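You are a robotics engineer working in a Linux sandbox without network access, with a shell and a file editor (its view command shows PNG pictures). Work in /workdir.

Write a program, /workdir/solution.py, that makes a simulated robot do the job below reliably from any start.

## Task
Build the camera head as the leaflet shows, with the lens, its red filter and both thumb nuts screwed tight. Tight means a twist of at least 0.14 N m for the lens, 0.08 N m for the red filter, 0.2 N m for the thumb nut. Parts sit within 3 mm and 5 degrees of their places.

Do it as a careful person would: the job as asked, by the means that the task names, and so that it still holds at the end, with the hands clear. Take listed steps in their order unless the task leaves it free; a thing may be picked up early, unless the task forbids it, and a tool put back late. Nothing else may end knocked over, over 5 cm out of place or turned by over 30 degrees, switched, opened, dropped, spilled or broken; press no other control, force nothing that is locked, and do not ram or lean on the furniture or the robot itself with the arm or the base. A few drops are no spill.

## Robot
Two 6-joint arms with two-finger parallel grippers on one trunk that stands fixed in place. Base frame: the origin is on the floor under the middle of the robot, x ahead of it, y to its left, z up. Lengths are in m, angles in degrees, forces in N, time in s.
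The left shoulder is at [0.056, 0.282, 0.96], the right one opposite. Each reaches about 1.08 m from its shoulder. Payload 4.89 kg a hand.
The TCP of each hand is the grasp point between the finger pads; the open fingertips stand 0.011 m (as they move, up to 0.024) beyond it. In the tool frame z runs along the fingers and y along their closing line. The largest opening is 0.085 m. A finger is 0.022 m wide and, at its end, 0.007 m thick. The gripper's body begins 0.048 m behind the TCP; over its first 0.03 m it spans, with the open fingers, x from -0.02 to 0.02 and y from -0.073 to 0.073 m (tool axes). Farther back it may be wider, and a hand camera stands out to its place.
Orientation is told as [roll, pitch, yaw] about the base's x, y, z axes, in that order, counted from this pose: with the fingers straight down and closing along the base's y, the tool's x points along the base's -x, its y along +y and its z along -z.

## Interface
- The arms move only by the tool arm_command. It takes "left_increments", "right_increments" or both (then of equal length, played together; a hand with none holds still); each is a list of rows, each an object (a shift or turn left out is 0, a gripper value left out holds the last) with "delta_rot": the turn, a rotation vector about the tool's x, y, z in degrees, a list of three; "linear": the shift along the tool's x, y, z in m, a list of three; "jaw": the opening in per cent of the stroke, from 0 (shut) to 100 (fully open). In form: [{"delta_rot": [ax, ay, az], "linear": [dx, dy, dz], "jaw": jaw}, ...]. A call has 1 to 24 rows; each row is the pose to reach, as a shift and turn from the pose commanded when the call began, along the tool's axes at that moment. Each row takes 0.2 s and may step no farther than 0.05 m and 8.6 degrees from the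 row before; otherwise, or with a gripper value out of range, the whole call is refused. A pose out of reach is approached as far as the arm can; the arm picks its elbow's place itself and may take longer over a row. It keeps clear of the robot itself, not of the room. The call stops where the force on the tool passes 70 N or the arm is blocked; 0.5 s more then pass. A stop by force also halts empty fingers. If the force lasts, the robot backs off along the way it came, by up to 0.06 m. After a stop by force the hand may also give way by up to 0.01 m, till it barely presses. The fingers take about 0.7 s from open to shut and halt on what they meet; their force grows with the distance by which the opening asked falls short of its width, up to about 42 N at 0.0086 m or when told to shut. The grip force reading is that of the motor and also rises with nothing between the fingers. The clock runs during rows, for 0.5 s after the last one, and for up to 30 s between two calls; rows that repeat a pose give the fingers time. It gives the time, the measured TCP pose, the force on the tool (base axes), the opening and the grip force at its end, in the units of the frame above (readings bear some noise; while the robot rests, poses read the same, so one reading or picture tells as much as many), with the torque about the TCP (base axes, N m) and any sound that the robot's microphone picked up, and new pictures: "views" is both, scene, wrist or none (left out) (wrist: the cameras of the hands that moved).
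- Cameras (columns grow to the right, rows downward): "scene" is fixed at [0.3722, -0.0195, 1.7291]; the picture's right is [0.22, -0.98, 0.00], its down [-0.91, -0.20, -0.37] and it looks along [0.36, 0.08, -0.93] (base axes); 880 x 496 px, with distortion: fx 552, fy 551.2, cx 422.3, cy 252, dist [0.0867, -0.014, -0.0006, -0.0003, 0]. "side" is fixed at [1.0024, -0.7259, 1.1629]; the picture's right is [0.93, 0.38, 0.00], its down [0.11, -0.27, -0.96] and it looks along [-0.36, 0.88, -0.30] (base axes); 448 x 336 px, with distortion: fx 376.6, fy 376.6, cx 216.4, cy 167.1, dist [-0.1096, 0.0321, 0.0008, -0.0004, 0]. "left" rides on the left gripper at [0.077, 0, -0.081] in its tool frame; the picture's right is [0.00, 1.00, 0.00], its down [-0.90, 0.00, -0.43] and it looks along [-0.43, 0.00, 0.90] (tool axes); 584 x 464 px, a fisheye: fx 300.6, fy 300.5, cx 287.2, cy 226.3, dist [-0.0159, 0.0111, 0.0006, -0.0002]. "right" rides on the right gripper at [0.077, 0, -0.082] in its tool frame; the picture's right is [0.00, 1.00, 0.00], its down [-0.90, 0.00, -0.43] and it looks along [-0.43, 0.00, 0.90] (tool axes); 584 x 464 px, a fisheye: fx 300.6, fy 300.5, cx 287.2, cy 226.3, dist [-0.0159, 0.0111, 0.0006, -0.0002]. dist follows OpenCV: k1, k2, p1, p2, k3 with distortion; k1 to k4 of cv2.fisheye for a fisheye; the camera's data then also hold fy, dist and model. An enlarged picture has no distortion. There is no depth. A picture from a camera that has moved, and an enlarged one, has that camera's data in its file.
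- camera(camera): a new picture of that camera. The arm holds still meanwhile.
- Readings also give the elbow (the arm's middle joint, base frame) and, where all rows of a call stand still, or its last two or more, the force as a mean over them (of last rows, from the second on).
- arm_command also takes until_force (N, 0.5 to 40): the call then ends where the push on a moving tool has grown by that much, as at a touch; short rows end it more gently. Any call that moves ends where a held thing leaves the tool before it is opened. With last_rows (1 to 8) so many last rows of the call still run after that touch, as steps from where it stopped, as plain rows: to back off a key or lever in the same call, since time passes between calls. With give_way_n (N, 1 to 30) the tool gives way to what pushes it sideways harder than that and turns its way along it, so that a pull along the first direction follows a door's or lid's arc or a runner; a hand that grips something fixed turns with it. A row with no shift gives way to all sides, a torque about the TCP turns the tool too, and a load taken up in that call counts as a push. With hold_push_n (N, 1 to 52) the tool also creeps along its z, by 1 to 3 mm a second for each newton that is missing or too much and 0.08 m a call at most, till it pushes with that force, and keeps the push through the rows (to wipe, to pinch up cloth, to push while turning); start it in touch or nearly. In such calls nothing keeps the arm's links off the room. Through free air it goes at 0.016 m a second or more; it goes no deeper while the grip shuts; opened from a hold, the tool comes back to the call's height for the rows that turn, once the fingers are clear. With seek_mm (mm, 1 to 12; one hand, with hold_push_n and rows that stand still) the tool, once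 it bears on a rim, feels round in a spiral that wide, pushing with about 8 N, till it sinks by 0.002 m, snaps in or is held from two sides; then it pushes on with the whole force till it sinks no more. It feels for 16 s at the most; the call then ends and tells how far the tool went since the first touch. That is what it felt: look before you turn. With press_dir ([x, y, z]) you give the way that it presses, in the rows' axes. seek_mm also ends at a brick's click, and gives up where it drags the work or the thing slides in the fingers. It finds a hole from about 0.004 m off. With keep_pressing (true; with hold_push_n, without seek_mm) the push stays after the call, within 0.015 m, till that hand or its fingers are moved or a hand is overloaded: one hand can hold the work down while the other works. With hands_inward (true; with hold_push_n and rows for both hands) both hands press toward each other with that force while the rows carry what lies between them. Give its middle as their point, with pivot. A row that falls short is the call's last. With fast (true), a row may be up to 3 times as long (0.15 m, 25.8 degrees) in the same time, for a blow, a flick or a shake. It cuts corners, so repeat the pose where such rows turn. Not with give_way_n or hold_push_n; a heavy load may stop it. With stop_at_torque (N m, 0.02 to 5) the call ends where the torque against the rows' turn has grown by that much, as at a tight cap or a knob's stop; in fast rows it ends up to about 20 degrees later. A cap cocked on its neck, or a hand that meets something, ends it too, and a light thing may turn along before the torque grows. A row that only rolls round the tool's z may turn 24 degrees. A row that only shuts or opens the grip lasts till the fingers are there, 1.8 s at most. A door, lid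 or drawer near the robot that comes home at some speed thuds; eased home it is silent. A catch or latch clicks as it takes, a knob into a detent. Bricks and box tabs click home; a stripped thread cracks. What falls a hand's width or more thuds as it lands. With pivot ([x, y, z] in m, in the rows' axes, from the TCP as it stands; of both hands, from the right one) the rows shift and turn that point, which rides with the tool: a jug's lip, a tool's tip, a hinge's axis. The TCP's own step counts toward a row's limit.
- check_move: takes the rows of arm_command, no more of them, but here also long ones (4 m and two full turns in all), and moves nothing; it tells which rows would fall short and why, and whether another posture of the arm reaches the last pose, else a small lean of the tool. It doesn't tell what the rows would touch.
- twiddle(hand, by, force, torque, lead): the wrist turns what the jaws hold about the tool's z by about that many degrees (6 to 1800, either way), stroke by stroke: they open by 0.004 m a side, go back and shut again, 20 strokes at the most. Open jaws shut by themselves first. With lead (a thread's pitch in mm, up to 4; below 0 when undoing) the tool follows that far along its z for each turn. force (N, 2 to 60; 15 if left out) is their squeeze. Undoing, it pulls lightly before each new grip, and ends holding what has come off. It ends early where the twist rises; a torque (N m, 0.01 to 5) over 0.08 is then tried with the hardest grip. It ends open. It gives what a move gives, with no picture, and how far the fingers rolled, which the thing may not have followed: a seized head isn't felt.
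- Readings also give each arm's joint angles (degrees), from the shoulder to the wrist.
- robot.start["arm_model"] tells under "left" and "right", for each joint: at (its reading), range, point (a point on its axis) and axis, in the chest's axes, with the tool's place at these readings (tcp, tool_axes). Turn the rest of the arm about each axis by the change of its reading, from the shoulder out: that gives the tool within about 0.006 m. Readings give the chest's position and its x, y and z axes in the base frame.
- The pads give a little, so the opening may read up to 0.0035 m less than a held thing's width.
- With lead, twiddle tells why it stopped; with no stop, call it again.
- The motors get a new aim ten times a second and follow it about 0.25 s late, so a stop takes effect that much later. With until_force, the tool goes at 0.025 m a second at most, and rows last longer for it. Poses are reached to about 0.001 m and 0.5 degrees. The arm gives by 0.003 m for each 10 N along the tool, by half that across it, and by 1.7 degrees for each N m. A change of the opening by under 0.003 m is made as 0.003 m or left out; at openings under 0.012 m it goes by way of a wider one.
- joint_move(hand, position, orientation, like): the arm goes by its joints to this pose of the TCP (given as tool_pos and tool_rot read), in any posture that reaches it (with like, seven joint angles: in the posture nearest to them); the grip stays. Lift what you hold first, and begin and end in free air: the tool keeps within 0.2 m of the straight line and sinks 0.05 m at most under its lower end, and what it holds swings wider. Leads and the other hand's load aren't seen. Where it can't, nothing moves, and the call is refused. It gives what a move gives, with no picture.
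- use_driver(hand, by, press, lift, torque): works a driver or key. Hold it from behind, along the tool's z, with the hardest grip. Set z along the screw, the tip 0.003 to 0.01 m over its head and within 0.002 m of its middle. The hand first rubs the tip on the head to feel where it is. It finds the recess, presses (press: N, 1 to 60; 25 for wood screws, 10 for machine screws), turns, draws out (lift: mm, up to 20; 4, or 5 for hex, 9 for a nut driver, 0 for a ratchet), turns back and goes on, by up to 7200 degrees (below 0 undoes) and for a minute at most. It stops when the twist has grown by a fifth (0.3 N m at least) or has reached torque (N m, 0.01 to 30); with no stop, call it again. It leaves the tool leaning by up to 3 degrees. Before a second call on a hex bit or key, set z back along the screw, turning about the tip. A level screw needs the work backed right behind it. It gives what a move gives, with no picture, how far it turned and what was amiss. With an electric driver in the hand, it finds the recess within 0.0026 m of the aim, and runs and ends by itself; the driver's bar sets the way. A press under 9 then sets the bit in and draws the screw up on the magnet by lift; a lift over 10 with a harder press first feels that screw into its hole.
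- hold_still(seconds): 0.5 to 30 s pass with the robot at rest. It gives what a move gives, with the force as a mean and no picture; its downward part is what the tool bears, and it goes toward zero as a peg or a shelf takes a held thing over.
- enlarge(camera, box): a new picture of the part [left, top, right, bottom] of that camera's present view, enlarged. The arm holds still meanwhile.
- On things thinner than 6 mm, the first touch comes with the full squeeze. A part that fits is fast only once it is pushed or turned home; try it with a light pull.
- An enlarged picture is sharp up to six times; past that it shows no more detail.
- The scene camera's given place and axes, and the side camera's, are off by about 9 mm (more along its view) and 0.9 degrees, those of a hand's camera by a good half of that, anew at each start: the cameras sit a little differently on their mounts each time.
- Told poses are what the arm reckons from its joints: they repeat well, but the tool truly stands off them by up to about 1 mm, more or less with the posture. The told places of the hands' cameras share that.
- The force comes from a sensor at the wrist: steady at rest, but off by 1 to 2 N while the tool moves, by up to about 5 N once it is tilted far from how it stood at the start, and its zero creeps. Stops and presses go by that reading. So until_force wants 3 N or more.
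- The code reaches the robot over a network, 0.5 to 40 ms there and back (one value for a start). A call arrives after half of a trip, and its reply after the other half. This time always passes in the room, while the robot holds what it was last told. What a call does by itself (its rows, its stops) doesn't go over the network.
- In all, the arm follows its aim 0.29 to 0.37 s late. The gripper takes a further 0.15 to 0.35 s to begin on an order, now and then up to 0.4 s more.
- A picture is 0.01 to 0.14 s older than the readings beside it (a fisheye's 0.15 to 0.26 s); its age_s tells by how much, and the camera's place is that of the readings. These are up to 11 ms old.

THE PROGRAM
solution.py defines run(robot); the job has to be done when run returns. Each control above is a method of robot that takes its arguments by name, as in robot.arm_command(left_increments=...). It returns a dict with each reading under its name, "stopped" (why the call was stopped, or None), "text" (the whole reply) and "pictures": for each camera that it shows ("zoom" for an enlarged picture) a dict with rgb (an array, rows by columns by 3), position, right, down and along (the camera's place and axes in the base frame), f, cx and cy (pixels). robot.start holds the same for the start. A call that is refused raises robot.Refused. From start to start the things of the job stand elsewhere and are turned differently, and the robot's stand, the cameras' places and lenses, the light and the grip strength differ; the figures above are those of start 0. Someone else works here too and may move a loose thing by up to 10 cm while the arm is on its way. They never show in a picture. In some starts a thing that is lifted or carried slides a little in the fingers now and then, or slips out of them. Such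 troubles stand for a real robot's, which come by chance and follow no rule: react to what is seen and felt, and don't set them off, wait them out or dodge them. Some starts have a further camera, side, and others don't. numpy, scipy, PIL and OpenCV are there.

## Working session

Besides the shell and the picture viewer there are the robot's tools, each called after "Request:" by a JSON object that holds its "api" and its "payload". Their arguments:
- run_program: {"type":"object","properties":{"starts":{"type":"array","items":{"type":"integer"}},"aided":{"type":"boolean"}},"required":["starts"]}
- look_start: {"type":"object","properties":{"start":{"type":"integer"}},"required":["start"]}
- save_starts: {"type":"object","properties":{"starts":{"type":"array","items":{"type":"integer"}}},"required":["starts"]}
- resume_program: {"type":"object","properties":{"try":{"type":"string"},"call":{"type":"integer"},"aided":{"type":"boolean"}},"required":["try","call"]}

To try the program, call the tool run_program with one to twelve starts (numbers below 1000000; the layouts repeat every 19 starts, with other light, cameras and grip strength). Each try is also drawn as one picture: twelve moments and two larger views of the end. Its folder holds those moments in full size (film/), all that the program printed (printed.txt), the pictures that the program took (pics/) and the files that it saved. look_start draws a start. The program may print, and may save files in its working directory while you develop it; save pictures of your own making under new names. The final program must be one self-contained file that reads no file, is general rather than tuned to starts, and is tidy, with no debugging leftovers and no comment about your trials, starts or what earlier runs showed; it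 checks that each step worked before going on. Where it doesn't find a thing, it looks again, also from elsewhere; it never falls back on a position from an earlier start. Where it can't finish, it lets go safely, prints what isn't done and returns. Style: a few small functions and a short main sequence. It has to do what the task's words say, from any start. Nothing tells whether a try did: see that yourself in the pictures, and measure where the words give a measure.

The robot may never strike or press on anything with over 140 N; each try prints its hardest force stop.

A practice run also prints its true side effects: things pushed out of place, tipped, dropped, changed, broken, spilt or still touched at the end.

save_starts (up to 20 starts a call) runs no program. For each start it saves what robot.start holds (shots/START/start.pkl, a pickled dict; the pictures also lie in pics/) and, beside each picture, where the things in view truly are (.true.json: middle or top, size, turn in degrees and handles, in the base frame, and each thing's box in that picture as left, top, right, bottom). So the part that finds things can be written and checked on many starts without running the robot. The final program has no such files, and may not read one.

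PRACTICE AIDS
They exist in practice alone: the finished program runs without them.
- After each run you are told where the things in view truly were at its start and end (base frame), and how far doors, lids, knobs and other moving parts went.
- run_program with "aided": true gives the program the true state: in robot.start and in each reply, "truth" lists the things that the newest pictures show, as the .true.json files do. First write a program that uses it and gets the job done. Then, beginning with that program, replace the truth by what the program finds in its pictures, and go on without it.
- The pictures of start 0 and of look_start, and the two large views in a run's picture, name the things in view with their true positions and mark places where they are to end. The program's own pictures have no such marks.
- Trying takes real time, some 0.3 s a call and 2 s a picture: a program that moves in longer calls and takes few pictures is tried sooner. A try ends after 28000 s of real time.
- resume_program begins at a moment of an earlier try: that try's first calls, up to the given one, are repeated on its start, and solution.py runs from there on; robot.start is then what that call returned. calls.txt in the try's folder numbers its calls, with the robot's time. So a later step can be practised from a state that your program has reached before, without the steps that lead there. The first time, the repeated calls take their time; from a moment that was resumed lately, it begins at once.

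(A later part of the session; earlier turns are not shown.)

```bash
cd /workdir; cat src/b_vision.py src/c_hand.py
```

```text
# ---------------------------------------------------------------- seeing

def camera_pose(picture):
    axes = np.c_[picture["right"], picture["down"], picture["along"]]
    return Pose(np.array(picture["position"]), Rotation.from_matrix(axes).as_matrix())


class View:
    """An undistorted picture. Its camera sits at mount on carrier, the tool or the room."""

    def __init__(self, image, f, centre, carrier, mount=upright((0, 0, 0))):
        self.image, self.f, self.centre, self.carrier, self.mount = image, f, centre, carrier, mount

    @classmethod
    def of(cls, picture, *placing):
        image = np.sqrt(picture["rgb"].astype(np.float32) / 255)
        return cls(image, picture["f"], np.array([picture["cx"], picture["cy"]]), *placing)

    @property
    def camera(self):
        return self.carrier @ self.mount

    def pixels(self, points):
        seen = self.camera.inverse()(points)
        return seen[..., :2] / seen[..., 2:] * self.f + self.centre

    def levelled(self, middle, grain, half=0):
        """The view as if it looked straight down: grain metres a pixel, half pixels to each side of middle."""
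        offset = (self.camera.p - middle) / grain
        flat = View(None, offset[2], half + offset[:2] * [1, -1], Pose(self.camera.p, np.diag([1.0, -1, -1])))
        if half:
            corners = middle + grain * half * np.array([(1, 1, 0), (1, -1, 0), (-1, 1, 0), (-1, -1, 0)])
            warp = cv2.getPerspectiveTransform(*(np.float32(view.pixels(corners)) for view in (self, flat)))
            smooth = cv2.GaussianBlur(self.image, (0, 0), max(0.3, 0.4 * grain * self.scale(middle)))
            flat.image = cv2.warpPerspective(smooth, warp, (2 * half + 1,) * 2, borderValue=(np.nan,) * 3)
        return flat

    def scale(self, point):
        """Pixels per metre at point."""
        return self.f / self.camera.inverse()(point)[2]

    def shows(self, pixels):
        return ((pixels > 3) & (pixels < np.array(self.image.shape[1::-1]) - 4)).all(-1)

    def outline(self, shape, pose, gap):
        """Edge points of the shape with their pixels and their normals in the picture."""
        points, directions = shape.outline(pose.inverse()(self.camera.p), gap)
        pixels = self.pixels(pose(points))
        along = unit(self.pixels(pose(points + directions * 0.1 * MM)) - pixels)
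        return points, pixels, along[:, ::-1] * [1, -1]

    def nearest_edges(self, pixels, normals, reach):
        """Offset along each normal to the likeliest edge within reach (pixels), and its weight."""
        blur = max(0.9, reach / 7)
        offsets = np.arange(-reach - 2 * blur, reach + 2 * blur, blur / 2)
        image = cv2.GaussianBlur(self.image, (0, 0), blur)
        grids = [(pixels[:, None] + offsets[:, None] * normals[:, None] + side * blur * normals[:, None, ::-1] * [1, -1])
                 .astype(np.float32) for side in (-2, 0, 2)]
        profile = np.mean([cv2.remap(image, grid, None, cv2.INTER_CUBIC, borderMode=cv2.BORDER_REPLICATE) for grid in grids], 0)
        slope, offsets = norm(profile[:, 2:] - profile[:, :-2]), offsets[2:-2]
        before, at, after = slope[:, :-2], slope[:, 1:-1], slope[:, 2:]
        merit = ((at > before) & (at >= after)) * at / (at + 0.04) * np.exp(-1.4 * (offsets / reach) ** 2)
        best = np.arange(len(pixels)), merit.argmax(1)
        finer = np.clip((before - after)[best] / ((before - 2 * at + after)[best] - 1e-9) / 2, -1, 1)
        weight = (merit[best] > 0) * at[best] ** 2 / (at[best] ** 2 + 0.015 ** 2)
        return offsets[best[1]] + finer * blur / 2, weight


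def edge_terms(view, shape, pose, reach):
    """How far the edges in view lie off (mm), their weights, and how a change of pose moves them."""
    points, pixels, normals = view.outline(shape, pose, shape.width / 30)
    offsets, weights = view.nearest_edges(pixels, normals, max(2.5, reach * MM * view.scale(pose(shape.middle))))
    seen = view.camera.inverse()(pose(points))
    pull = np.c_[normals, -(normals * seen[:, :2]).sum(1) / seen[:, 2]] @ view.camera.R.T @ pose.R
    slopes = np.c_[pull, np.cross(points - shape.middle, pull) * np.radians(1) / MM]
    shown = view.shows(pixels)
    return (offsets * seen[:, 2] / view.f / MM)[shown], weights[shown], slopes[shown]


def fit(shape, pose, views, leeway, reaches=(2, 2, 1.2, 0.8, 0.5, 0.35, 0.35)):
    """Draws the shape onto the edges in the views; leeway is the doubt in each of its six freedoms (mm, degrees)."""
    stiffness, total = 1 / (np.array(leeway) + 1e-4) ** 2, np.zeros(6)
    for reach in reaches:
        offsets, weights, slopes = map(np.concatenate, zip(*(edge_terms(view, shape, pose, reach) for view in views)))
        step = np.zeros(6)
        for spread in reach * np.array([0.7, 0.5, 0.35, 0.25, 0.25]):
            weighted = slopes.T * weights / (spread ** 2 + (offsets - slopes @ step) ** 2) / 10
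            step = np.linalg.solve(weighted @ slopes + np.diag(stiffness), weighted @ offsets - stiffness * total)
        total += step
        pose = shape.about(*Pose(pose(shape.middle), pose.R).nudged(step))
    return pose


def agreement(shape, pose, views, within=0.35):
    """The share of the shape's edges that the views show within so many mm."""
    offsets, weights, _ = map(np.concatenate, zip(*(edge_terms(view, shape, pose, 2 * within) for view in views)))
    return weights @ np.exp(-(offsets / within) ** 2) / max(len(weights), 20)


def best_fit(shape, guesses, views, leeway):
    """Fits the guesses in turn until one agrees well; gives the best agreement and its pose."""
    found = []
    for guess in guesses:
        pose = fit(shape, guess, views, leeway)
        found.append((agreement(shape, pose, views), pose))
        if found[-1][0] > 0.55:
            break
    return max(found, key=lambda entry: entry[0])


def edge_field(image):
    """Edge directions as doubled angles, so that dark on light and light on dark count alike."""
    image = cv2.GaussianBlur(image, (0, 0), 0.7)
    gx, gy = cv2.Sobel(image, -1, 1, 0) / 8, cv2.Sobel(image, -1, 0, 1) / 8
    field = np.dstack([(gx * gx - gy * gy).sum(2), 2 * (gx * gy).sum(2)])
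    return np.nan_to_num(cv2.GaussianBlur(field / (norm(field)[..., None] + 0.02 ** 2), (0, 0), 0.7))


def search(shape, guesses, view, radius, grain):
    """Slides each guess, all with one middle, by up to radius; gives their best scores and the middles there."""
    middle = guesses[0](shape.middle)
    outlines = [view.levelled(middle, grain).outline(shape, guess, 2 * grain)[1:] for guess in guesses]
    slack, half = int(radius / grain) + 1, int(max(abs(pixels).max() for pixels, _ in outlines)) + 2
    field = edge_field(view.levelled(middle, grain, slack + half).image)
    scores, middles = [], []
    for pixels, normals in outlines:
        columns, rows = np.round(pixels + half).astype(int).T
        template = np.zeros((2 * half + 1, 2 * half + 1, 2), np.float32)
        doubled = np.c_[normals[:, 0] ** 2 - normals[:, 1] ** 2, 2 * normals.prod(1)]
        template[rows, columns] = doubled / (1.1 + doubled @ doubled.mean(0))[:, None]  # rare directions weigh more
        _, score, _, at = cv2.minMaxLoc(cv2.matchTemplate(field, template, cv2.TM_CCORR))
        scores.append(score / norm(template).sum())
        middles.append(middle + grain * np.array([at[0] - slack, slack - at[1], 0]))
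    return np.array(scores), np.array(middles)


def meeting(views, points):
    """The point nearest to the cameras' rays through the points."""
    rays = unit(points - [view.camera.p for view in views])
    across = np.eye(3) - rays[:, :, None] * rays[:, None] + 1e-3 * np.outer(Z, Z)
    return np.linalg.solve(across.sum(0), (across @ points[..., None]).sum(0)[:, 0])


def recognise(shape, middle, turns, views, radius, grain, freedoms=()):
    """The best of the turns for a shape near middle, refined about its own axes in freedoms: score and pose."""
    coarseness = 8
    for _ in range(12):
        guesses = [shape.about(middle, R) for R in turns]
        scores, middles = map(np.array, zip(*(search(shape, guesses, view, radius, grain) for view in views)))
        best = scores.sum(0).argmax()
        middle, R, radius = meeting(views, middles[:, best]), turns[best], min(radius, 6 * grain)
        coarseness /= 2 if best == 0 else 1
        if coarseness < 1:
            break
        step = np.degrees(coarseness * grain / shape.reach)
        turns = [R] + [R @ turn(axis * step * sign) for axis in freedoms for sign in (1, -1)]
    return scores[:, best].mean(), shape.about(middle, R)


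# ---------------------------------------------------------------- the arms

UPPER_ARM, FOREARM, WRIST_SIDE, WRIST_LINK, WRIST_TO_TCP = 0.425, 0.392, 0.134, 0.1, 0.242
STROKE = 0.085
CAMERA_MOUNT = Pose(np.array([0.077, 0, -0.0815]), turn(-Y * 25.5) @ turn(Z * 90))
Posture = namedtuple("Posture", "elbow knee bend wrist roll")


def fingertip(opening):
    """How far the fingertips stand beyond the TCP; they swing on an arc."""
    return np.sqrt(0.057 ** 2 - (opening / 2 - 0.005) ** 2) - 0.0326


@cache
def hand_balls(opening):
    """Balls (x, y, z, radius) in the tool's axes that cover fingers, gripper and camera."""
    tip, pad = fingertip(opening), opening / 2
    balls = [(x, side * (pad + y), tip - z, 0) for x in (-0.011, -0.004, 0.004, 0.011) for y in (0, 0.0075)
             for z in (0, 0.01, 0.02, 0.03) for side in (1, -1)]
    for side, share in product((1, -1), (0, 0.33, 0.67, 1)):
        balls.append((0, side * np.interp(share, (0, 1), (pad + 0.014, 0.056)), np.interp(share, (0, 1), (tip - 0.045, -0.08)), 0.017))
    balls += [(0, 0, z, 0.044) for z in (-0.092, -0.12, -0.15, -0.18)]
    return np.array(balls + [(0.081, 0, -0.094, 0.032), (0.052, 0, -0.108, 0.016), (-0.045, 0, -0.088, 0.03)])


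class Hand:
    def __init__(self, robot, side):
        self.robot, self.side = robot, side
        self.sign = 1 if side == "left" else -1
        self.shoulder = np.add(robot.start["arm_model"][side]["point"][0], robot.start["chest position"])
        self.fisheye = robot.start["pictures"][side]
        self.mount = CAMERA_MOUNT
        self.home = Pose(np.array([0.36, 0.53 * self.sign, 1.15]), FINGERS_DOWN)
        self.read(robot.start)

    def read(self, reply):
        own = lambda name: np.array(reply[f"{self.side}_{name}"])
        self.tool = Pose(own("tool_pos"), Rotation.from_euler("xyz", own("tool_rot"), True).as_matrix() @ FINGERS_DOWN)
        self.opening, self.force, self.moment = float(own("gripper_width")), own("wrist_force"), own("moment")
        return reply

    def posture(self, tool, reserve=0.008):
        """Elbow, wrist points and wrist roll for a tool pose, or None out of reach."""
        wrist = tool.p - WRIST_TO_TCP * tool.axis
        ray = wrist - self.shoulder
        if norm(ray[:2]) < 0.2:
            return None
        across = level(heading(ray) + 90 + self.sign * np.degrees(np.arcsin(WRIST_SIDE / norm(ray[:2]))))
        link = cross(tool.axis, across)
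        bend = wrist - WRIST_LINK * unit(link)
        knee = bend + self.sign * WRIST_SIDE * across
        span = norm(knee - self.shoulder)
        roll = np.degrees(np.arctan2(link @ tool.R[:, 1], -link @ tool.R[:, 0]))
        if norm(link) < 0.3 or not 0.2 < span < UPPER_ARM + FOREARM - reserve or abs(roll) > 168:
            return None
        line = (knee - self.shoulder) / span
        along = (span ** 2 + UPPER_ARM ** 2 - FOREARM ** 2) / (2 * span)
        elbow = self.shoulder + along * line + np.sqrt(UPPER_ARM ** 2 - along ** 2) * cross(line, across)
        return Posture(elbow, knee, bend, wrist, roll)

    def balls(self, tool, opening):
        """Balls (x, y, z, radius) that cover hand and forearm, or None out of reach."""
        posture = self.posture(tool)
        if posture is None:
            return None
        elbow, knee, bend, wrist, _ = posture
        arm = [wrist + 0.02 * tool.axis, wrist - 0.02 * tool.axis, bend, (bend + knee) / 2, *np.linspace(knee, elbow, 6)]
        hand = hand_balls(round(opening, 3))
        return np.c_[np.vstack([tool(hand[:, :3]), arm]), np.r_[hand[:, 3], [0.065] * len(arm)]]

    def split(self, tool):
        """A tool pose as place, lean and yaw, the yaw counted as the wrist has to wind."""
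        lean = swing(-Z, tool.axis)
        yaw = heading(-(turn(-lean) @ tool.R)[:, 0])
        posture = self.posture(tool, 0)
        ahead = heading(tool.p - self.shoulder) - (posture.roll if posture else 0)
        return np.r_[tool.p, lean, ahead + wrap(yaw - ahead)]

    @staticmethod
    def path(a, b, step=0.04):
        """Tool poses between two split ones, eased in and out."""
        count = max(norm(b[:3] - a[:3]) / step, (norm(b[3:6] - a[3:6]) + abs(b[6] - a[6])) / 8)
        pace = np.minimum(np.arange(1, int(count) + 4), 2.0)
        pace = np.minimum(pace, pace[::-1])
        mixes = [a + (b - a) * share for share in np.cumsum(pace) / pace.sum()] if count > 1e-3 else [b]
        return [Pose(m[:3], turn(m[3:6]) @ fingers_down(m[6])) for m in mixes]

    def command(self, rows, **options):
        return self.read(self.robot.arm_command(**{f"{self.side}_increments": rows}, **options))

    def play(self, poses):
        for first in range(0, len(poses), 22):
            back = self.tool.inverse()
            steps = [back @ pose for pose in poses[first:first + 22]]
            rows = [{"linear": s.p.tolist(), "delta_rot": turn_of(s.R).tolist()} for s in steps]
            stopped = self.command(rows + rows[-1:] * 2)["stopped"]
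            if stopped:
                raise Failed(stopped)

    def move(self, goal, step=0.04):
        self.play(self.path(self.split(self.tool), self.split(goal), step))

    def holds(self, shape):
        return -0.0045 < self.opening - shape.width < 0.002

    def rest(self, seconds=0.5):
        return self.read(self.robot.hold_still(seconds=seconds))

    def jaws(self, opening):
        return self.command([{"jaw": float(np.clip(opening / STROKE, 0, 1) * 100)}])

    def settle(self, goal, point=(0, 0, 0)):
        """Goes to the goal, most exactly with that point of the tool. The arm leaves out tiny steps, so it comes in by longer ones."""
        aside = goal.nudged(np.array([0, 0, -3, 0, 0, 1.5]))
        self.move(goal)
        for _ in range(4):
            if norm(turn_of(self.tool.R.T @ goal.R)) > 0.35:
                self.play([aside, aside, goal])
        for share in (1, 0.6, 0.5):
            miss = self.tool.R.T @ (goal(point) - self.tool(point))
            if norm(miss) > 0.3 * MM:
                self.command([{"linear": (share * miss - Z * back).tolist()} for back in (0.003, 0.003, 0, 0)])

    def feel(self, shift, force):
        """Goes slowly along shift; tells whether it touched something."""
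        rows = min(int(norm(shift) / 0.005) + 1, 24)
        steps = [{"linear": (self.tool.R.T @ shift * (row + 1) / rows).tolist()} for row in range(rows)]
        return bool(self.command(steps, until_force=force)["stopped"])

    def look(self, point, radius):
        """An enlarged picture of what lies within radius of point."""
        seen = (self.tool @ self.mount).inverse()(point)
        focal, size = self.fisheye["f"], self.fisheye["rgb"].shape[1::-1]
        pixel = [self.fisheye["cx"], self.fisheye["cy"]] + unit(seen[:2]) * np.radians(angle(seen, Z)) * focal
        half = focal * max(np.arctan(radius / norm(seen)), 0.165)
        pixel = np.clip(pixel, half / 2, np.array(size) - half / 2)
        box = np.clip([pixel - half, pixel + half], 0, size).astype(int).ravel().tolist()
        picture = self.robot.enlarge(camera=self.side, box=box)["pictures"]["zoom"]
        return View.of(picture, Pose(self.tool.p, camera_pose(picture).R @ CAMERA_MOUNT.R.T), self.mount)
```

```bash
cd /workdir; cat src/d_bench.py src/e_find.py
```

```text
# ---------------------------------------------------------------- the bench and the way round it

def distance_to(things, points):
    return np.min([shape.distance(pose.inverse()(points)) for shape, pose in things], 0)


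class Part:
    """A thing and its pose; held is its pose in the tool's axes while it is carried."""

    def __init__(self, shape, pose=None):
        self.shape, self.pose, self.held = shape, pose, None

    @property
    def middle(self):
        return self.pose(self.shape.middle)


class Bench:
    """What is known of the bench, and the hand that works at it. head is the body's shape with all built onto it so far."""

    def __init__(self, robot):
        self.robot, self.parts, self.head = robot, [], BODY
        self.hand, self.idle = Hand(robot, "right"), Hand(robot, "left")
        self.board = self.body = self.leaflet = None

    @property
    def load(self):
        return next((part for part in self.parts if part.held), None)

    def things(self, spare=None):
        """Shapes and poses of all that stands on board and table, but for the spared part and the load."""
        parts = [(part.shape, part.pose) for part in self.parts if part.pose and part is not spare and not part.held]
        return [(PEGS, self.board), (self.head, self.body), (EASEL, self.leaflet)] + parts

    def room(self, balls, spare=None):
        """The least distance from the balls (x, y, z, radius) to anything."""
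        idle = self.idle.balls(self.idle.home, STROKE)[-25:]
        to_idle = (norm(balls[:, None, :3] - idle[:, :3]) - idle[:, 3] - 0.02).min(1)
        to_things = distance_to([(BOARD, self.board), (SURROUNDINGS, self.board)] + self.things(spare), balls[:, :3])
        return (np.minimum(to_idle, to_things) - balls[:, 3]).min()

    def clearance(self, tools, opening=None, spare=None, laden=True):
        """The least room that arm and load have at these tool poses; below zero out of reach."""
        balls = [self.hand.balls(tool, self.hand.opening if opening is None else opening) for tool in tools]
        if any(some is None for some in balls):
            return -1
        if laden and self.load:
            hull = self.load.held(self.load.shape.hull[::5])
            balls += [np.c_[tool(hull), np.zeros(len(hull))] for tool in tools]
        return self.room(np.vstack(balls), spare)

    def route(self, start, goal):
        """The lowest clear way between two tool poses."""
        ends = [self.hand.split(tool) for tool in (start, goal)]
        wanted = min(0.015, self.clearance([start]), self.clearance([goal])) - 0.001
        hub = self.board([0, -0.1, 0])
        for ease, height in product((0, 0.15, 0.4, 1), (0, 0.08, 0.12, 0.16, 0.2, 0.25, 0.32)):
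            vias = [np.r_[end[:2] + ease * (hub[:2] - end[:2]), max(end[2], hub[2] + height), end[3:6] * (1 - ease), end[6]]
                    for end in ends]
            stops = [ends[0], *vias, ends[1]]
            legs = [(a, b) for a, b in zip(stops, stops[1:]) if norm(a - b) > 1e-4]
            if self.clearance([goal] + [tool for leg in legs for tool in self.hand.path(*leg, 0.012)]) > wanted:
                return [tool for leg in legs for tool in self.hand.path(*leg)]
        raise Failed("no clear way for the arm")

    def travel(self, goal):
        self.hand.play(self.route(self.hand.tool, goal))
        if norm(self.hand.tool.p - goal.p) > 0.003:
            self.hand.play(self.route(self.hand.tool, goal))

    def stations(self, point, distance, count, slant=10):
        """Clear tool poses that look at point from unlike sides, as near to slant (degrees from above) as may be."""
        options = []
        for azimuth, tilt in product(range(0, 360, 15), (0, 10, 20, 30, 40, 50)):
            R = turn(Z * azimuth) @ turn(-Y * tilt) @ FINGERS_DOWN
            ray = R @ turn(-Y * 10) @ Z
            tool = Pose(point - ray * distance - R @ CAMERA_MOUNT.p, R)
            posture = self.hand.posture(tool, 0.02)
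            if posture:
                options.append((abs(tilt + 10 - slant) + abs(posture.roll) / 12, tool, ray))
        chosen = []
        for _, tool, ray in sorted(options, key=lambda option: option[0]):
            if len(chosen) < count and all(angle(ray, other) > 24 for _, other in chosen) and self.clearance([tool]) > 0.025:
                chosen.append((tool, ray))
        return [tool for tool, _ in chosen]

    def easiest(self, tools, room=0.008, **options):
        """Of the tool poses that have room, the one that leans and winds the wrist least."""
        tools = [tool for tool in tools if self.clearance([tool], **options) > room]
        if not tools:
            raise Failed("the camera body is out of reach")
        return min(tools, key=lambda tool: angle(tool.axis, -Z) * 20 + abs(self.hand.posture(tool).roll))

    def above(self, place, yaws=(90, -90)):
        """A tool pose at that place on the body, fingers down at one of the yaws, leaning only if it must."""
        point = self.body(place)
        sideways = level(heading(point - self.hand.shoulder) - 90)
        return self.easiest(Pose(point, turn(sideways * lean) @ self.body.R @ fingers_down(yaw))
                            for lean in range(-30, 45, 5) for yaw in yaws)

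    def views(self, point, radius, distance=0.2, count=2, slant=20):
        """Goes and looks at point from several sides."""
        for tool in self.stations(point, distance, count, slant):
            self.travel(tool)
            yield self.hand.look(point, radius)


# ---------------------------------------------------------------- finding things

def yaws(R, span, step):
    return [R @ turn(Z * yaw) for yaw in np.arange(-span, span, step)]


def find_bench(bench):
    """Finds board, body and leaflet from the scene camera, and picks the nearer hand to work with."""
    for hand in (bench.hand, bench.idle):
        hand.move(hand.tool.moved(Z * 0.03))
        hand.move(hand.home)
    box = [0, 0, *bench.robot.start["pictures"]["scene"]["rgb"].shape[1::-1]]
    picture = bench.robot.enlarge(camera="scene", box=box)["pictures"]["zoom"]
    views = [View.of(picture, camera_pose(picture))]
    score, board = recognise(BOARD, np.array([0.7, 0, BOARD_TOP]), yaws(np.eye(3), 90, 2), views, 0.55, 5 * MM, [Z])
    board = board if board.R[:, 1] @ board.p > 0 else board @ upright((0, 0, 0), 180)
    _, body = recognise(BODY, board(BODY.middle), yaws(board.R, 90, 6), views, 0.15, 2.5 * MM, [Z])
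    leanings = [R @ turn(-X * 30) for R in yaws(board.R, 27, 3)]
    _, leaflet = max((recognise(LEAFLET, board([x, 0.3, 0.121]), leanings, views, 0.1, 6 * MM, [Z * 0.87 - Y * 0.5])
                      for x in (-0.15, 0, 0.15)), key=lambda found: found[0])
    bench.board, bench.body, bench.leaflet = board, body, leaflet
    bench.hand, bench.idle = sorted((bench.hand, bench.idle), key=lambda hand: norm(hand.shoulder - body.p) + 0.1 * hand.sign)


def body_in(view, head, body, doubt):
    """The body's pose as one view shows it, of its two alike ways round the one nearer to body; doubt is that in its height (mm)."""
    _, seen = recognise(head, body(head.middle), yaws(body.R, 90, 4), [view], 0.12, 1.2 * MM, [Z])
    seen = fit(head, seen, [view], (8, 8, doubt, doubt / 8, doubt / 8, 2), (4, 4, 3, 3, 2, 1.5, 1, 0.7))
    return upright(seen.p, heading(body.R[:, 0]) + wrap(2 * heading(body.R.T @ seen.R[:, 0])) / 2)


def sight_marks(hand, body, marks):
    """Enlarges each of these marks of the body; gives view, place and pixel of those that show well."""
    for mark, place in marks:
        view = hand.look(body(place), 0.02)
        _, pose = recognise(mark, body(place), [body.R], [view], 4 * MM, 0.2 * MM)
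        pose = fit(mark, pose, [view], (1, 1, 0, 0, 0, 0), (0.4, 0.3, 0.25))
        if agreement(mark, pose, [view], 0.25) > 0.45:
            yield view, place, view.pixels(pose.p)


def resect(body, mount, sightings, leeway):
    """The body's pose and the camera's mount that explain the sightings best, and the misfits left (mm)."""
    def misfit(change):
        errors = []
        for view, place, pixel in sightings:
            view.mount, point = mount.nudged(change[6:]), body.nudged(change[:6])(place)
            errors += list((view.pixels(point) - pixel) / view.scale(point) / MM)
        return np.r_[errors, 0.1 * change / (np.array(leeway) + 1e-3)]

    result = least_squares(misfit, np.zeros(12), loss="soft_l1", f_scale=0.1)
    return body.nudged(result.x[:6]), mount.nudged(result.x[6:]), abs(result.fun[:-12])


def calibrate(bench):
    """Finds how the camera sits on the hand, and the body's pose, from views of the body from far and near."""
    hand, body, sightings = bench.hand, bench.body, []
    bench.parts = [Part(SPACER, bench.board @ upright(peg.origin)) for peg in PEGS.solids]
    leeway = (10, 10, 10, 0.1, 0.1, 3, 10, 10, 10, 1, 1, 1)
    for count, slant in ((2, 20), (1, 50)):
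        for view in bench.views(body(Z * 0.07), 0.11, 0.2, count, slant):
            body = body_in(view, BODY, body, 8)
            sightings += sight_marks(hand, body, MARKS)
    body, hand.mount, _ = resect(body, CAMERA_MOUNT, sightings, leeway)
    shift = body.p - bench.body.p
    bench.board, bench.leaflet, bench.body = bench.board.moved(shift), bench.leaflet.moved(shift), body
    for (_, stud), yaws_tried in zip(MARKS, ((0, 20, -20), (180, 160, 200))):
        bench.travel(bench.above(stud + Z * 0.04, yaws_tried))
        sightings += sight_marks(hand, body, MARKS)
    bench.body, hand.mount, misfits = resect(body, CAMERA_MOUNT, sightings, leeway)
    if len(sightings) < 9 or np.median(misfits) > 0.2:
        raise Failed("the views of the camera body disagree")


def attitudes(shape, tilts, step):
    """Turns of a part with its axis at these tilts from upright, about step degrees apart."""
    if shape is RING:
        return [turn(Z * yaw) @ turn(X * tilt) for tilt in tilts if tilt % 180 == 0 for yaw in range(0, 180, step)]
    return [turn(Z * yaw) @ turn(X * tilt) for tilt in tilts
            for yaw in np.arange(0, 360, step / max(np.sin(np.radians(tilt)), 1e-3))]


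def tone(shape, image):
    """How much each pixel looks like the part: brass for a nut, dark for the lens, else unlike the ground."""
    red, green, blue = cv2.split(image)
    ratio = image / (cv2.medianBlur(np.uint8(255 * np.nan_to_num(image, nan=np.nanmedian(image))), 61) + 1.0) * 255
    tones = {NUT: (np.minimum(red, green) - blue) / (green + blue + 0.01) / 0.2, LENS: (1 - ratio[..., 0]) / 0.35}
    return np.nan_to_num(np.clip(tones.get(shape, abs(1 - ratio[..., 1]) / 0.3), 0, 1))


def blot_out(image, view, solid, pose):
    points = pose(np.vstack([points for points, _ in solid.edges(Z, 0.01)]))
    hull = cv2.convexHull(np.int32(view.pixels(points[view.camera.inverse()(points)[:, 2] > 0.02])))
    cv2.fillConvexPoly(image, hull, 0)
    cv2.polylines(image, [hull], True, 0, 3)


def candidates(bench, shape, sweep):
    """Poses at which a part of that shape may lie in the sweep's views, apart from known things, likeliest first."""
    known = [(solid, part.pose) for part in bench.parts if part.pose and (shape is not NUT or part.shape is NUT)
             for solid in part.shape.solids]
    known += [(LEAFLET.solids[0], bench.leaflet)] + [(solid, bench.body) for solid in bench.head.solids[1:]]
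    seeds, found, grain, half = [], [], 2 * MM, 100
    for place, view in sweep:
        flat = view.levelled(place, grain, half)
        likeness = tone(shape, flat.image)
        for solid, pose in known:
            blot_out(likeness, flat, solid, pose)
        near, far = (cv2.GaussianBlur(likeness, (0, 0), share * shape.width / grain) for share in (0.3, 0.9))
        likeness = 1.2 * near - 2 * far
        for row, column in np.argwhere((likeness == cv2.dilate(likeness, np.ones((15, 15)))) & (likeness > 0.04)):
            seeds.append((likeness[row, column], place + [(column - half) * grain, (half - row) * grain, shape.height / 2], view))
    for likeness, middle, view in sorted(seeds, key=lambda seed: -seed[0])[:40 if shape is SPACER else 12]:
        score, pose = recognise(shape, middle, attitudes(shape, (0, 40, 90, 180), 12), [view], 0.7 * shape.reach,
                                max(1.2 * MM, shape.reach / 40), shape.freedoms)
        found.append((score + likeness / 2, pose))
    return [pose for score, pose in sorted(found, key=lambda entry: -entry[0]) if score > 0.45]


def sweep(bench, places):
    """Views from high up of these places (x, y in the board's axes)."""
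    places = [bench.board([x, y, 0]) for x, y in places]
    return [(place, view) for place in places for view in bench.views(place, 0.17, 0.35, 1, 10)]


WHOLE_BOARD = [(x, -0.08) for x in (0.3, 0.1, -0.1, -0.3)] + [(x, 0.15) for x in (-0.3, -0.1, 0.1, 0.3)]


def survey(bench):
    """Looks over the board, puts board and leaflet right and notes where each part seems to lie."""
    seen = sweep(bench, WHOLE_BOARD)
    views = [view for _, view in seen]
    bench.board = fit(BOARD, bench.board, views, (8, 8, 0, 0, 0, 1.5), (12, 8, 5, 3, 2))
    bench.leaflet = fit(LEAFLET, bench.leaflet, views, (10, 10, 5, 1, 1.5, 1.5), (15, 10, 6, 4, 2))
    bench.parts = [Part(SPACER, bench.board @ upright(peg.origin)) for peg in PEGS.solids]
    for shape in (RING, NUT, NUT, FILTER, LENS):
        bench.parts.append(Part(shape, *candidates(bench, shape, seen)[:1]))


def measure(bench, part):
    """Looks at the part from near and fits it in all attitudes; tells whether it is there."""
    shape, found = part.shape, [(0, None)]
    views = list(bench.views(part.middle, shape.reach + 0.02))
    for tilts in ((0, 20), (40, 55), (75, 90, 105), (125, 140), (160, 180)):
        turns = attitudes(shape, tilts, 12)
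        if turns and len(views) > 1 and max(score for score, _ in found) < 0.62:
            _, pose = recognise(shape, part.middle, turns, views, 0.02, shape.reach / 22, shape.freedoms)
            _, pose = recognise(shape, pose(shape.middle), [pose.R], views, shape.reach / 8, shape.reach / 45, shape.freedoms)
            pose = fit(shape, pose, views, (3, 3, 3, 5, 5, 5 * (shape is RING)), (1.5, 1, 0.7, 0.5, 0.35, 0.35))
            gap = bench.room(np.c_[pose(shape.hull), np.zeros(len(shape.hull))], part)
            found.append((agreement(shape, pose, views) - 0.12 * min(abs(gap) / 0.004, 1) ** 2, pose))
    score, pose = max(found, key=lambda entry: entry[0])
    if score < 0.3:
        return False
    if shape is SPACER and pose.axis[2] < 0:
        pose = shape.about(pose(shape.middle), pose.R @ turn(X * 180))
    if angle(pose.axis, Z) < 4:
        pose = fit(shape, shape.about(pose(shape.middle), turn(swing(pose.axis, Z)) @ pose.R), views, (1, 1, 1, 0, 0, shape is RING), (0.5, 0.35))
    part.pose = pose
    return True


def locate(bench, part):
    """Measures the part; where it isn't there, looks round that place, then over the board and the table beside it."""
    if part.pose and measure(bench, part):
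        return
    last = [[bench.board.inverse()(part.middle)[:2]]] if part.pose else []
    for places in last + [WHOLE_BOARD, [(x * 1.5, y * 1.5) for x, y in WHOLE_BOARD]]:
        part.pose = None
        for part.pose in distinct(part.shape, candidates(bench, part.shape, sweep(bench, places)))[:3]:
            if measure(bench, part):
                return
    part.pose = None
    raise Failed(f"the {part.shape.name} is nowhere to be seen")


def distinct(shape, poses):
    """The poses that lie apart from all before them."""
    middles = np.array([pose(shape.middle) for pose in poses])
    return [pose for index, pose in enumerate(poses) if (norm(middles[:index] - middles[index]) > 0.02).all()]


def sight_body(bench, head):
    """Measures the body's pose anew from where the hand is, finely by its bare stud tips; tells how far it had moved."""
    hand, before = bench.hand, bench.body
    view = hand.look(before(Z * 0.06), 0.12)
    body = body_in(view, head, before, 0)
    body = body.moved(Z * (before.p - body.p))
    bare = [(mark, place) for mark, place in MARKS[:2] if head.distance(place + Z * MM) > 0]
    sightings = list(sight_marks(hand, body, bare))
    if bare and not sightings or agreement(head, body, [view], 0.7) < 0.15:
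        raise Failed("the camera body doesn't show")
    bench.body = resect(body, hand.mount, sightings, (2, 2, 0, 0, 0, 1) + (0,) * 6)[0]
    return norm(bench.body.p - before.p)
```

```bash
cd /workdir; cat src/f_handle.py src/g_build.py; cat dev/hook.py; cat dev/exp6.py; cat dev/exp10.py; cat dev/ed.py
```

```text
# ---------------------------------------------------------------- picking up and setting down

APPROACH, LIFT, HOVER = 0.045, 0.04, STUD_TOP + 0.022
Grip = namedtuple("Grip", "tool opening straight")


def backed(tool, distance=APPROACH):
    return tool.moved(-tool.axis * distance)


def hold(shape, spin, tilt, aside, depth):
    """The tool's pose in the part's axes; with tilt and aside 0 and depth 1 it takes the part straight from its top."""
    R = fingers_down(spin) @ turn(Y * tilt)
    return Pose(Z * (shape.height - shape.grip / 2) - R @ [aside, 0, fingertip(shape.width) - depth * shape.grip / 2], R)


def can_retake(bench, part, pose):
    """Whether the part, were it at pose, could be taken from its top or, if it lies, at a slant to stand it up."""
    tools = (pose @ hold(part.shape, spin, 50 * (pose.axis[2] < 0.9), 0, 1) for spin in range(0, 360, 10))
    return any(bench.clearance([tool, backed(tool)], min(part.shape.width + 0.024, STROKE), part, False) > 2 * MM
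               for tool in tools if angle(tool.axis, -Z) < 41 and bench.hand.posture(tool, 0.02))


def free_spots(bench, part):
    """Places on the board with room round them and within easy reach, best first."""
    spots = bench.board([(x, y, 0) for x in np.arange(-0.26, 0.27, 0.02) for y in np.arange(-0.11, 0.12, 0.02)])
    room = distance_to(bench.things(part), spots + Z * 0.01) - part.shape.reach
    cost = 0.15 * norm(spots - bench.body.p) + 0.1 * norm(spots - bench.hand.shoulder) - np.minimum(room, 0.07)
    chosen = []
    for spot in spots[np.argsort(cost)]:
        if len(chosen) < 5 and all(norm(spot - other) > 0.07 for other in chosen) and can_retake(bench, part, upright(spot)):
            chosen.append(spot)
    return chosen


def set_down_pose(bench, part, held, spots, tilts):
    """A tool pose that rests the part so held on a spot, its axis at one of the tilts, or None."""
    shape, opening = part.shape, min(part.shape.width + 0.014, STROKE)
    unspin = turn(Z * (90 - heading(held.R[1])))
    for tilt, spot in product(tilts, spots):
        R = turn(Y * tilt) @ unspin
        rest = Pose(-R @ shape.middle * [1, 1, 0] - Z * (shape.hull @ R[2]).min(), R)
        tools = [upright(spot, yaw) @ rest @ held.inverse() for yaw in range(0, 360, 15)]
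        tools = [tool for tool in tools if angle(tool.axis, -Z) < 75 and bench.hand.posture(tool, 0.02)]
        for tool in sorted(tools, key=lambda tool: abs(bench.hand.posture(tool).roll)):
            near = [tool, backed(tool, 0.02), backed(tool), tool.moved(Z * 0.02)]
            if (min(bench.clearance(near, width, part, False) for width in (shape.width, opening + 0.01)) > 1 * MM
                    and can_retake(bench, part, tool @ held)):
                return tool
    return None


def choose_grip(bench, part):
    """The best clear grip: straight from the top if that can be, else one with which to stand the part up elsewhere."""
    shape, options, spots = part.shape, [], free_spots(bench, part)
    ways = [(0, 1), (0, 0.6), (6 * MM, 1), (-6 * MM, 1), (6 * MM, 0.5), (-6 * MM, 0.5)]
    for spin, tilt in product(range(0, 360, 10), range(-180, 180, 10)):
        tool = part.pose @ hold(shape, spin, tilt, 0, 1)
        lean, posture = angle(tool.axis, -Z), bench.hand.posture(tool)
        if lean < 66 and posture:
            cost = (lean ** 2 + min(tilt ** 2, 6000)) / 60 + abs(posture.roll) / 15 + 60 * abs(tool.R[2, 1])
            cost += 40 * abs(np.sin(np.radians(spin))) * (shape is RING)
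            for way, (tier, gap) in product(ways, enumerate((0.024, 0.014, 0.007))):
                straight = tilt == 0 and way == ways[0]
                options.append((cost + 15 * tier + 12 * ways.index(way) - 150 * straight, spin, (tilt, *way), gap, straight))

    @cache
    def can_set_down(way, tilts):
        return set_down_pose(bench, part, hold(shape, 0, *way).inverse(), spots, tilts) is not None

    for tilts in ((0,), (90, -90)):
        for _, spin, way, gap, straight in sorted(options):
            tool, opening = part.pose @ hold(shape, spin, *way), min(shape.width + gap, STROKE)
            if (bench.clearance([tool], opening) > 1.2 * MM and bench.clearance([backed(tool, 0.02), backed(tool)], opening) > 1.2 * MM
                    and bench.clearance([tool, tool.moved(Z * LIFT)], shape.width, part) > 1.2 * MM
                    and (straight or can_set_down(way, tilts))):
                return Grip(tool, min(opening, shape.width + 0.014), straight)
    raise Failed(f"no clear grip on the {shape.name}")


def pick(bench, part, grip):
    hand, shape = bench.hand, part.shape
    hand.jaws(grip.opening)
    bench.travel(backed(grip.tool))
    view = hand.look(part.middle, shape.reach + 0.01)
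    pose = fit(shape, part.pose, [view], (0.5, 0.5, 0.1, 0, 0, 0.5 * (shape is RING)), (1, 0.7, 0.5, 0.35))
    if agreement(shape, pose, [view]) < 0.25:
        raise Failed(f"the {shape.name} has been moved")
    tool, part.pose = pose @ part.pose.inverse() @ grip.tool, pose
    hand.settle(backed(tool, shape.grip + 0.008))
    if hand.feel(tool.p - hand.tool.p, 6):
        hand.move(backed(tool))
        raise Failed(f"the fingers met something at the {shape.name}")
    hand.settle(tool)
    held = hand.tool.inverse() @ pose
    hand.jaws(0)
    if not hand.holds(shape):
        hand.jaws(grip.opening)
        hand.move(backed(tool))
        raise Failed(f"the grip on the {shape.name} missed")
    part.held = shape.about(held(shape.middle) * [1, 0, 1], held.R @ turn(Z * (heading(held.R[1]) - 90) * (shape is not RING)))
    lift(bench, part)


def lift(bench, part):
    """Raises the held part straight up, clear of the studs if it is over the body."""
    foot = bench.body.inverse()(bench.hand.tool(part.held.p))
    rise = max(HOVER - foot[2], 0) if (abs(foot[:2]) < (0.08, 0.045)).all() else LIFT
    bench.hand.move(bench.hand.tool.moved(Z * rise), 0.015)


def regard(bench, part):
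    """Measures how the part sits in the fingers, where it may have slid."""
    hand, shape = bench.hand, part.shape
    view = hand.look(hand.tool(part.held(shape.middle)), shape.reach + 0.008)
    last = view.carrier @ part.held
    guesses = (shape.about(last(shape.middle) - Z * drop * MM, last.R @ turn(Y * tilt))
               for drop, tilt in product((0, 3, 6, -3, 10), (0, 7, -7, 15, -15)))
    score, pose = best_fit(shape, guesses, [view], (1, 0.3, 1, 0.3, 2, 2 * (shape is RING)))
    if score < 0.25:
        raise Failed(f"the {shape.name} doesn't show in the fingers")
    part.held = view.carrier.inverse() @ pose


def let_go(bench, part):
    hand = bench.hand
    part.pose, part.held = hand.tool @ part.held, None
    hand.jaws(part.shape.width + 0.014)
    hand.move(backed(hand.tool), 0.02)


def set_down(bench, part):
    """Rests the held part on a free spot, upright if the grip allows."""
    hand, spots = bench.hand, free_spots(bench, part)
    tool = set_down_pose(bench, part, part.held, spots, (0, 90, -90))
    if not tool:
        raise Failed(f"no place to set the {part.shape.name} down")
    rest = tool @ part.held
    bench.travel(tool.moved(Z * 0.025))
    regard(bench, part)
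    tool = rest @ part.held.inverse()
    hand.settle(tool.moved(Z * 0.005))
    hand.feel(-Z * 0.012, 3)
    let_go(bench, part)


def fetch(bench, part):
    """Ends with the part held straight from its top, by way of free spots where it lies awkwardly."""
    for _ in range(4):
        locate(bench, part)
        grip = choose_grip(bench, part)
        pick(bench, part, grip)
        if grip.straight:
            return
        set_down(bench, part)
    raise Failed(f"the {part.shape.name} won't stand upright")


# ---------------------------------------------------------------- putting it together

def in_line(bench, part, seat, height, yaws):
    """The easiest tool pose that holds the part in line with its seat, its foot at that height."""
    place = np.r_[seat.place[:2], height]
    return bench.easiest((bench.body @ upright(place, yaw) @ part.held.inverse() for yaw in yaws), 2 * MM, laden=False)


def foot_height(bench, part):
    return bench.hand.tool(part.held.p)[2] - bench.body.p[2]


def present(bench, part, seat):
    """Holds the part over its seat and measures both from there."""
    for _ in range(3):
        bench.travel(in_line(bench, part, seat, HOVER, (90, -90)))
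        if sight_body(bench, bench.head) < 0.01:
            break
    regard(bench, part)
    if angle(part.held.axis, -Z) > (2.5 if seat.pitch else 10) or seat.pitch and norm(part.held.p[:2]) > 1.2 * MM:
        raise Failed(f"the {part.shape.name} has slid in the fingers")


def insert(bench, part, seat):
    """Lowers the part until it rests in its seat or on its thread."""
    hand, yaws = bench.hand, (0, 180) if part.shape is RING else (90, -90)
    hand.move(in_line(bench, part, seat, HOVER, yaws))
    hand.settle(in_line(bench, part, seat, seat.entry + 0.004, yaws), part.held.p)
    for _ in range(6):
        height = foot_height(bench, part)
        hand.feel(-Z * (height - seat.place[2] + 0.004), 4)
        if foot_height(bench, part) < (seat.entry - 0.3 * MM if seat.pitch else seat.place[2] + 2 * MM):
            return
        if foot_height(bench, part) > height - 1 * MM:
            hand.command([{}] * 4, hold_push_n=6, seek_mm=2)
    raise Failed(f"the {part.shape.name} doesn't go in")


def twiddle(hand, by, **options):
    return hand.read(hand.robot.twiddle(hand=hand.side, by=by, force=15, **options))


def tighten(hand, twist):
    """Presses the work down, so that it can't turn along, and turns by small steps; tells whether it took that twist."""
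    opening, unloaded, felt = hand.opening, hand.moment[2], [0]
    hand.jaws(0)
    hand.command([{"linear": [0, 0, 0.003]}])
    while len(felt) < 25 and np.mean(felt[-2:]) < twist:
        hand.command([{"delta_rot": [0, 0, 1.5]}] * 2)
        felt.append(hand.moment[2] - unloaded)
    hand.command([{"linear": [0, 0, -0.003]}])
    hand.jaws(opening)
    return np.mean(felt[-2:]) >= twist


def screw(bench, part, seat):
    """Runs the part down its thread and tightens it, with a margin over the least twist."""
    hand, left = bench.hand, 360 * ((seat.entry - seat.place[2]) / MM / seat.pitch + 2)
    part.held = None
    while left > 0:
        reply = twiddle(hand, float(np.clip(left, 360, 1800)), torque=0.1, lead=seat.pitch)
        left -= max(reply["fingers rolled"], 90)
        if reply["stopped"]:
            break
    if not tighten(hand, 1.25 * seat.twist + 0.035):
        raise Failed(f"the {part.shape.name} doesn't get tight")


def confirm(bench, seat):
    """Looks whether the part sits in its seat, and counts it to the head."""
    hand, shape, head = bench.hand, seat.shape, bench.head.joined(seat.shape, seat.place)
    bench.travel(bench.above(np.r_[seat.place[:2], HOVER + 0.03]))
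    sight_body(bench, head)
    due = bench.body @ upright(seat.place)
    view = hand.look(due(shape.middle), shape.reach + 0.01)
    score, pose = best_fit(shape, (due.moved(Z * rise * MM) for rise in (0, 2.5, 5)), [view], (0.2, 0.2, 2, 1, 1, 0.3))
    if score < 0.25 or norm(pose.p - due.p) > 0.002 or angle(pose.axis, Z) > 3:
        raise Failed(f"the {shape.name} doesn't sit right")
    bench.head = head


def install(bench, part, seat):
    fetch(bench, part)
    present(bench, part, seat)
    insert(bench, part, seat)
    if seat.pitch:
        screw(bench, part, seat)
        part.pose = bench.body @ upright(seat.place)
        bench.hand.move(backed(bench.hand.tool), 0.02)
    else:
        let_go(bench, part)
    confirm(bench, seat)
    bench.parts.remove(part)


import pickle, sys, time
np.set_printoptions(suppress=True, linewidth=200, precision=2)
VIEWS = []; CALLS = [0]; LOG = open('log.txt', 'w'); CLOCK = [0.0]
def log(*a): print(*a, file=LOG, flush=True)
def text(pose): return f"{pose.p*1000} axis {np.degrees(pose.axis)} yaw {heading(pose.R[:,0]):.2f}"
def _names(skip=2, n=4):
    f = sys._getframe(skip); names = []
    while f and len(names) < n:
        if not f.f_code.co_name.startswith(('_', '<')) and f.f_code.co_name not in ('command', 'play'): names.append(f.f_code.co_name)
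        f = f.f_back
    return names
class Spy:
    def __init__(s, robot, start=None): s.robot, s.start, s.Refused = robot, start or robot.start, robot.Refused
    def __getattr__(s, name):
        def _call(**k):
            r = getattr(s.robot, name)(**k); CALLS[0] += 1
            side = 'left' if 'left_increments' in k or k.get('hand') == 'left' else 'right'
            o = {a: b for a, b in k.items() if not a.endswith('increments') and a != 'hand'}
            if name == 'enlarge':
                if 'truth' in r: s.truth = r['truth']
                return r
            CLOCK[0] = r.get('clock', 0)
            extra = {a: r[a] for a in r if not a.startswith(('right', 'left', 'chest', 'stopped')) and a not in ('clock', 'text', 'pictures', 'stopped', 'truth')}
            log(f"#{CALLS[0]} t{r.get('clock')} {'<'.join(_names(2,3))} {o or ''} p{np.array(r[side+'_tool_pos'])*1000} r{r[side+'_tool_rot']} F{r[side+'_wrist_force']} M{r[side+'_moment']} w{r[side+'_gripper_width']*1000:.1f} g{r[side+'_gripper_force']:.0f}", (r['stopped'] or '')[:150].replace('stopped in ','').replace(' (right hand)','').replace('the commanded pose','cp').replace('the force on the tool changed by as much as was asked','TOUCH'), extra or '')
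            if k.get('seek_mm'): log('   TEXT', [l for l in r['text'].split('\n') if not l.startswith(('right', 'left', 'clock', 'chest'))])
            return r
        return _call
_look = Hand.look
def _logged(self, point, radius):
    v = _look(self, point, radius)
    VIEWS.append(dict(by=_names(2), call=CALLS[0], point=point, radius=radius, f=v.f, centre=v.centre, carrier=tuple(v.carrier), mount=tuple(v.mount), opening=self.opening))
    pickle.dump(VIEWS, open('views.pkl', 'wb')); log(f"#{CALLS[0]} view {len(VIEWS)-1}", '<'.join(_names(2,3)))
    return v
Hand.look = _logged
def state(b): return dict(board=tuple(b.board), body=tuple(b.body), leaflet=tuple(b.leaflet), mount=tuple(b.hand.mount), side=b.hand.side, call=CALLS[0],
    done=next(n for n in range(8) if len(BODY.solids) + sum(len(s.shape.solids) for s in SEATS[:n]) == len(b.head.solids)),
    parts=[(p.shape.name, p.pose and tuple(p.pose), p.held and tuple(p.held)) for p in b.parts])
STATES = {}
def mark(b, what):
    STATES[CALLS[0]] = state(b); pickle.dump(STATES, open('states.pkl', 'wb')); log(f'== {what} at call {CALLS[0]} cpu {time.process_time():.0f}')
def revive(robot, folder, call, now=None):
    st = pickle.load(open(f'/workdir/runs/{folder}/states.pkl', 'rb'))[call]; CALLS[0] = now or call
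    start = pickle.load(open(f'/workdir/runs/{folder}/start.pkl', 'rb')); pickle.dump(start, open('start.pkl', 'wb'))
    b = Bench(Spy(robot, start))
    if st['side'] != 'right': b.hand, b.idle = b.idle, b.hand
    b.board, b.body, b.leaflet, b.hand.mount = (Pose(*st[k]) for k in ('board', 'body', 'leaflet', 'mount'))
    shapes = {s.shape.name: s.shape for s in SEATS}
    for name, pose, held in st['parts']:
        b.parts.append(Part(shapes[name], pose and Pose(*pose))); b.parts[-1].held = held and Pose(*held)
    for s in SEATS[:st['done']]: b.head = b.head.joined(s.shape, s.place)
    b.hand.rest(); return b, st['done']
def _wrap(name, show):
    inner = globals()[name]
    def _outer(*a, **k):
        r = inner(*a, **k); show(r, *a); return r
    globals()[name] = _outer
def _rel(b, pose): return text(b.body.inverse() @ pose)
def _truth(b, name):
    return [(t['centre'], t['tilt'], t['yaw']) for t in b.robot.__dict__.get('truth', []) if t['name'] == name]
_wrap('find_bench', lambda r, b: log('   bench', b.hand.side, text(b.board), text(b.body), text(b.leaflet)))
_wrap('resect', lambda r, body, mount, sightings, lee: log('   resect', len(sightings), r[2], text(r[0]), np.r_[(CAMERA_MOUNT.inverse() @ r[1]).p*1000, turn_of((CAMERA_MOUNT.inverse() @ r[1]).R)] if lee[6] else ''))
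_wrap('survey', lambda r, b: (log('   survey', [(p.shape.name, p.pose and (p.middle*1000).round().tolist()) for p in b.parts]), mark(b, 'surveyed')))
_wrap('agreement', lambda r, shape, *a: log(f'      agree {shape.name} {r:.2f}') if _names(3,1) != ['best_fit'] else None)
_wrap('best_fit', lambda r, shape, *a: log(f'      best {shape.name} {r[0]:.2f}', text(r[1])))
_wrap('measure', lambda r, b, p: log('   measure', p.shape.name, r, p.middle*1000, f'tilt {angle(p.pose.axis, Z):.1f}', _truth(b, p.shape.name)))
_wrap('choose_grip', lambda g, b, p: log('   grip', g.straight, f'open {g.opening*1000:.0f} lean {angle(g.tool.axis,-Z):.0f}', text(g.tool.inverse() @ p.pose)))
_wrap('pick', lambda r, b, p, g: (log('   picked', text(p.held)), mark(b, 'picked')))
_wrap('regard', lambda r, b, p: log('   held', text(p.held)))
_wrap('sight_body', lambda r, b, h: log(f'   body moved {r*1000:.2f}', _truth(b, 'camera body')))
_wrap('present', lambda r, b, p, s: mark(b, 'presented'))
_wrap('insert', lambda r, b, p, s: (log('   inserted', _rel(b, b.hand.tool @ p.held)), mark(b, 'inserted')))
_wrap('confirm', lambda r, b, s: log('   confirmed', text(b.body @ upright(s.place)), _truth(b, s.shape.name)))
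_wrap('install', lambda r, b, p, s: mark(b, 'installed ' + p.shape.name))
_Bench = Bench.__init__
def _init(self, robot):
    if not isinstance(robot, Spy):
        pickle.dump({k: v for k, v in robot.start.items() if k != 'truth'}, open('start.pkl', 'wb')); robot = Spy(robot)
    _Bench(self, robot)
Bench.__init__ = _init
def run(robot):
    b=Bench(robot); find_bench(b); calibrate(b); survey(b)
    for seat in SEATS:
        part=next(p for p in b.parts if p.shape is seat.shape)
        try: install(b,part,seat)
        except Failed as e:
            print('FAILED',e); log('FAILED',e); mark(b,'failed'); break
        print('done',seat.shape.name,CLOCK[0])
def run(robot):
    b,done=revive(robot,'015_start7',283,286); hand=b.hand; seat=SEATS[done]
    def tr():
        hand.look(b.body(seat.place+Z*.01),0.03); log('truth',[t for t in _truth(b,'thumb nut') if t[0][2]>.8],_truth(b,'camera body'))
    tr()
    for q in (0.22,0.26,0.3):
        r=twiddle(hand,90,torque=q,lead=1.0); tr()
    for w in (0.023,0.020,0.017,0.014,0.01,0):
        hand.jaws(w); hand.rest()
    hand.jaws(0.04); hand.move(backed(hand.tool)); hand.jaws(0.085)
    b.parts=[p for p in b.parts if not p.held]
    t=b.body@upright(SEATS[4].place)@hold(RING,180,0,0,0.9)
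    hand.move(backed(t,.05)); hand.settle(backed(t,0.02)); hand.move(t); hand.jaws(0); hand.rest(); hand.jaws(0.085); hand.move(backed(t,.05))
    hand.jaws(0); hand.rest(); hand.rest(2)
def sub(f,a,b):
    f='/workdir/'+f; s=open(f).read(); assert s.count(a)==1,(f,s.count(a),a); open(f,'w').write(s.replace(a,b))
def between(f,a,b,new):
    f='/workdir/'+f; s=open(f).read(); i=s.index(a); j=s.index(b,i+1) if b else len(s); open(f,'w').write(s[:i]+new+s[j:])
```

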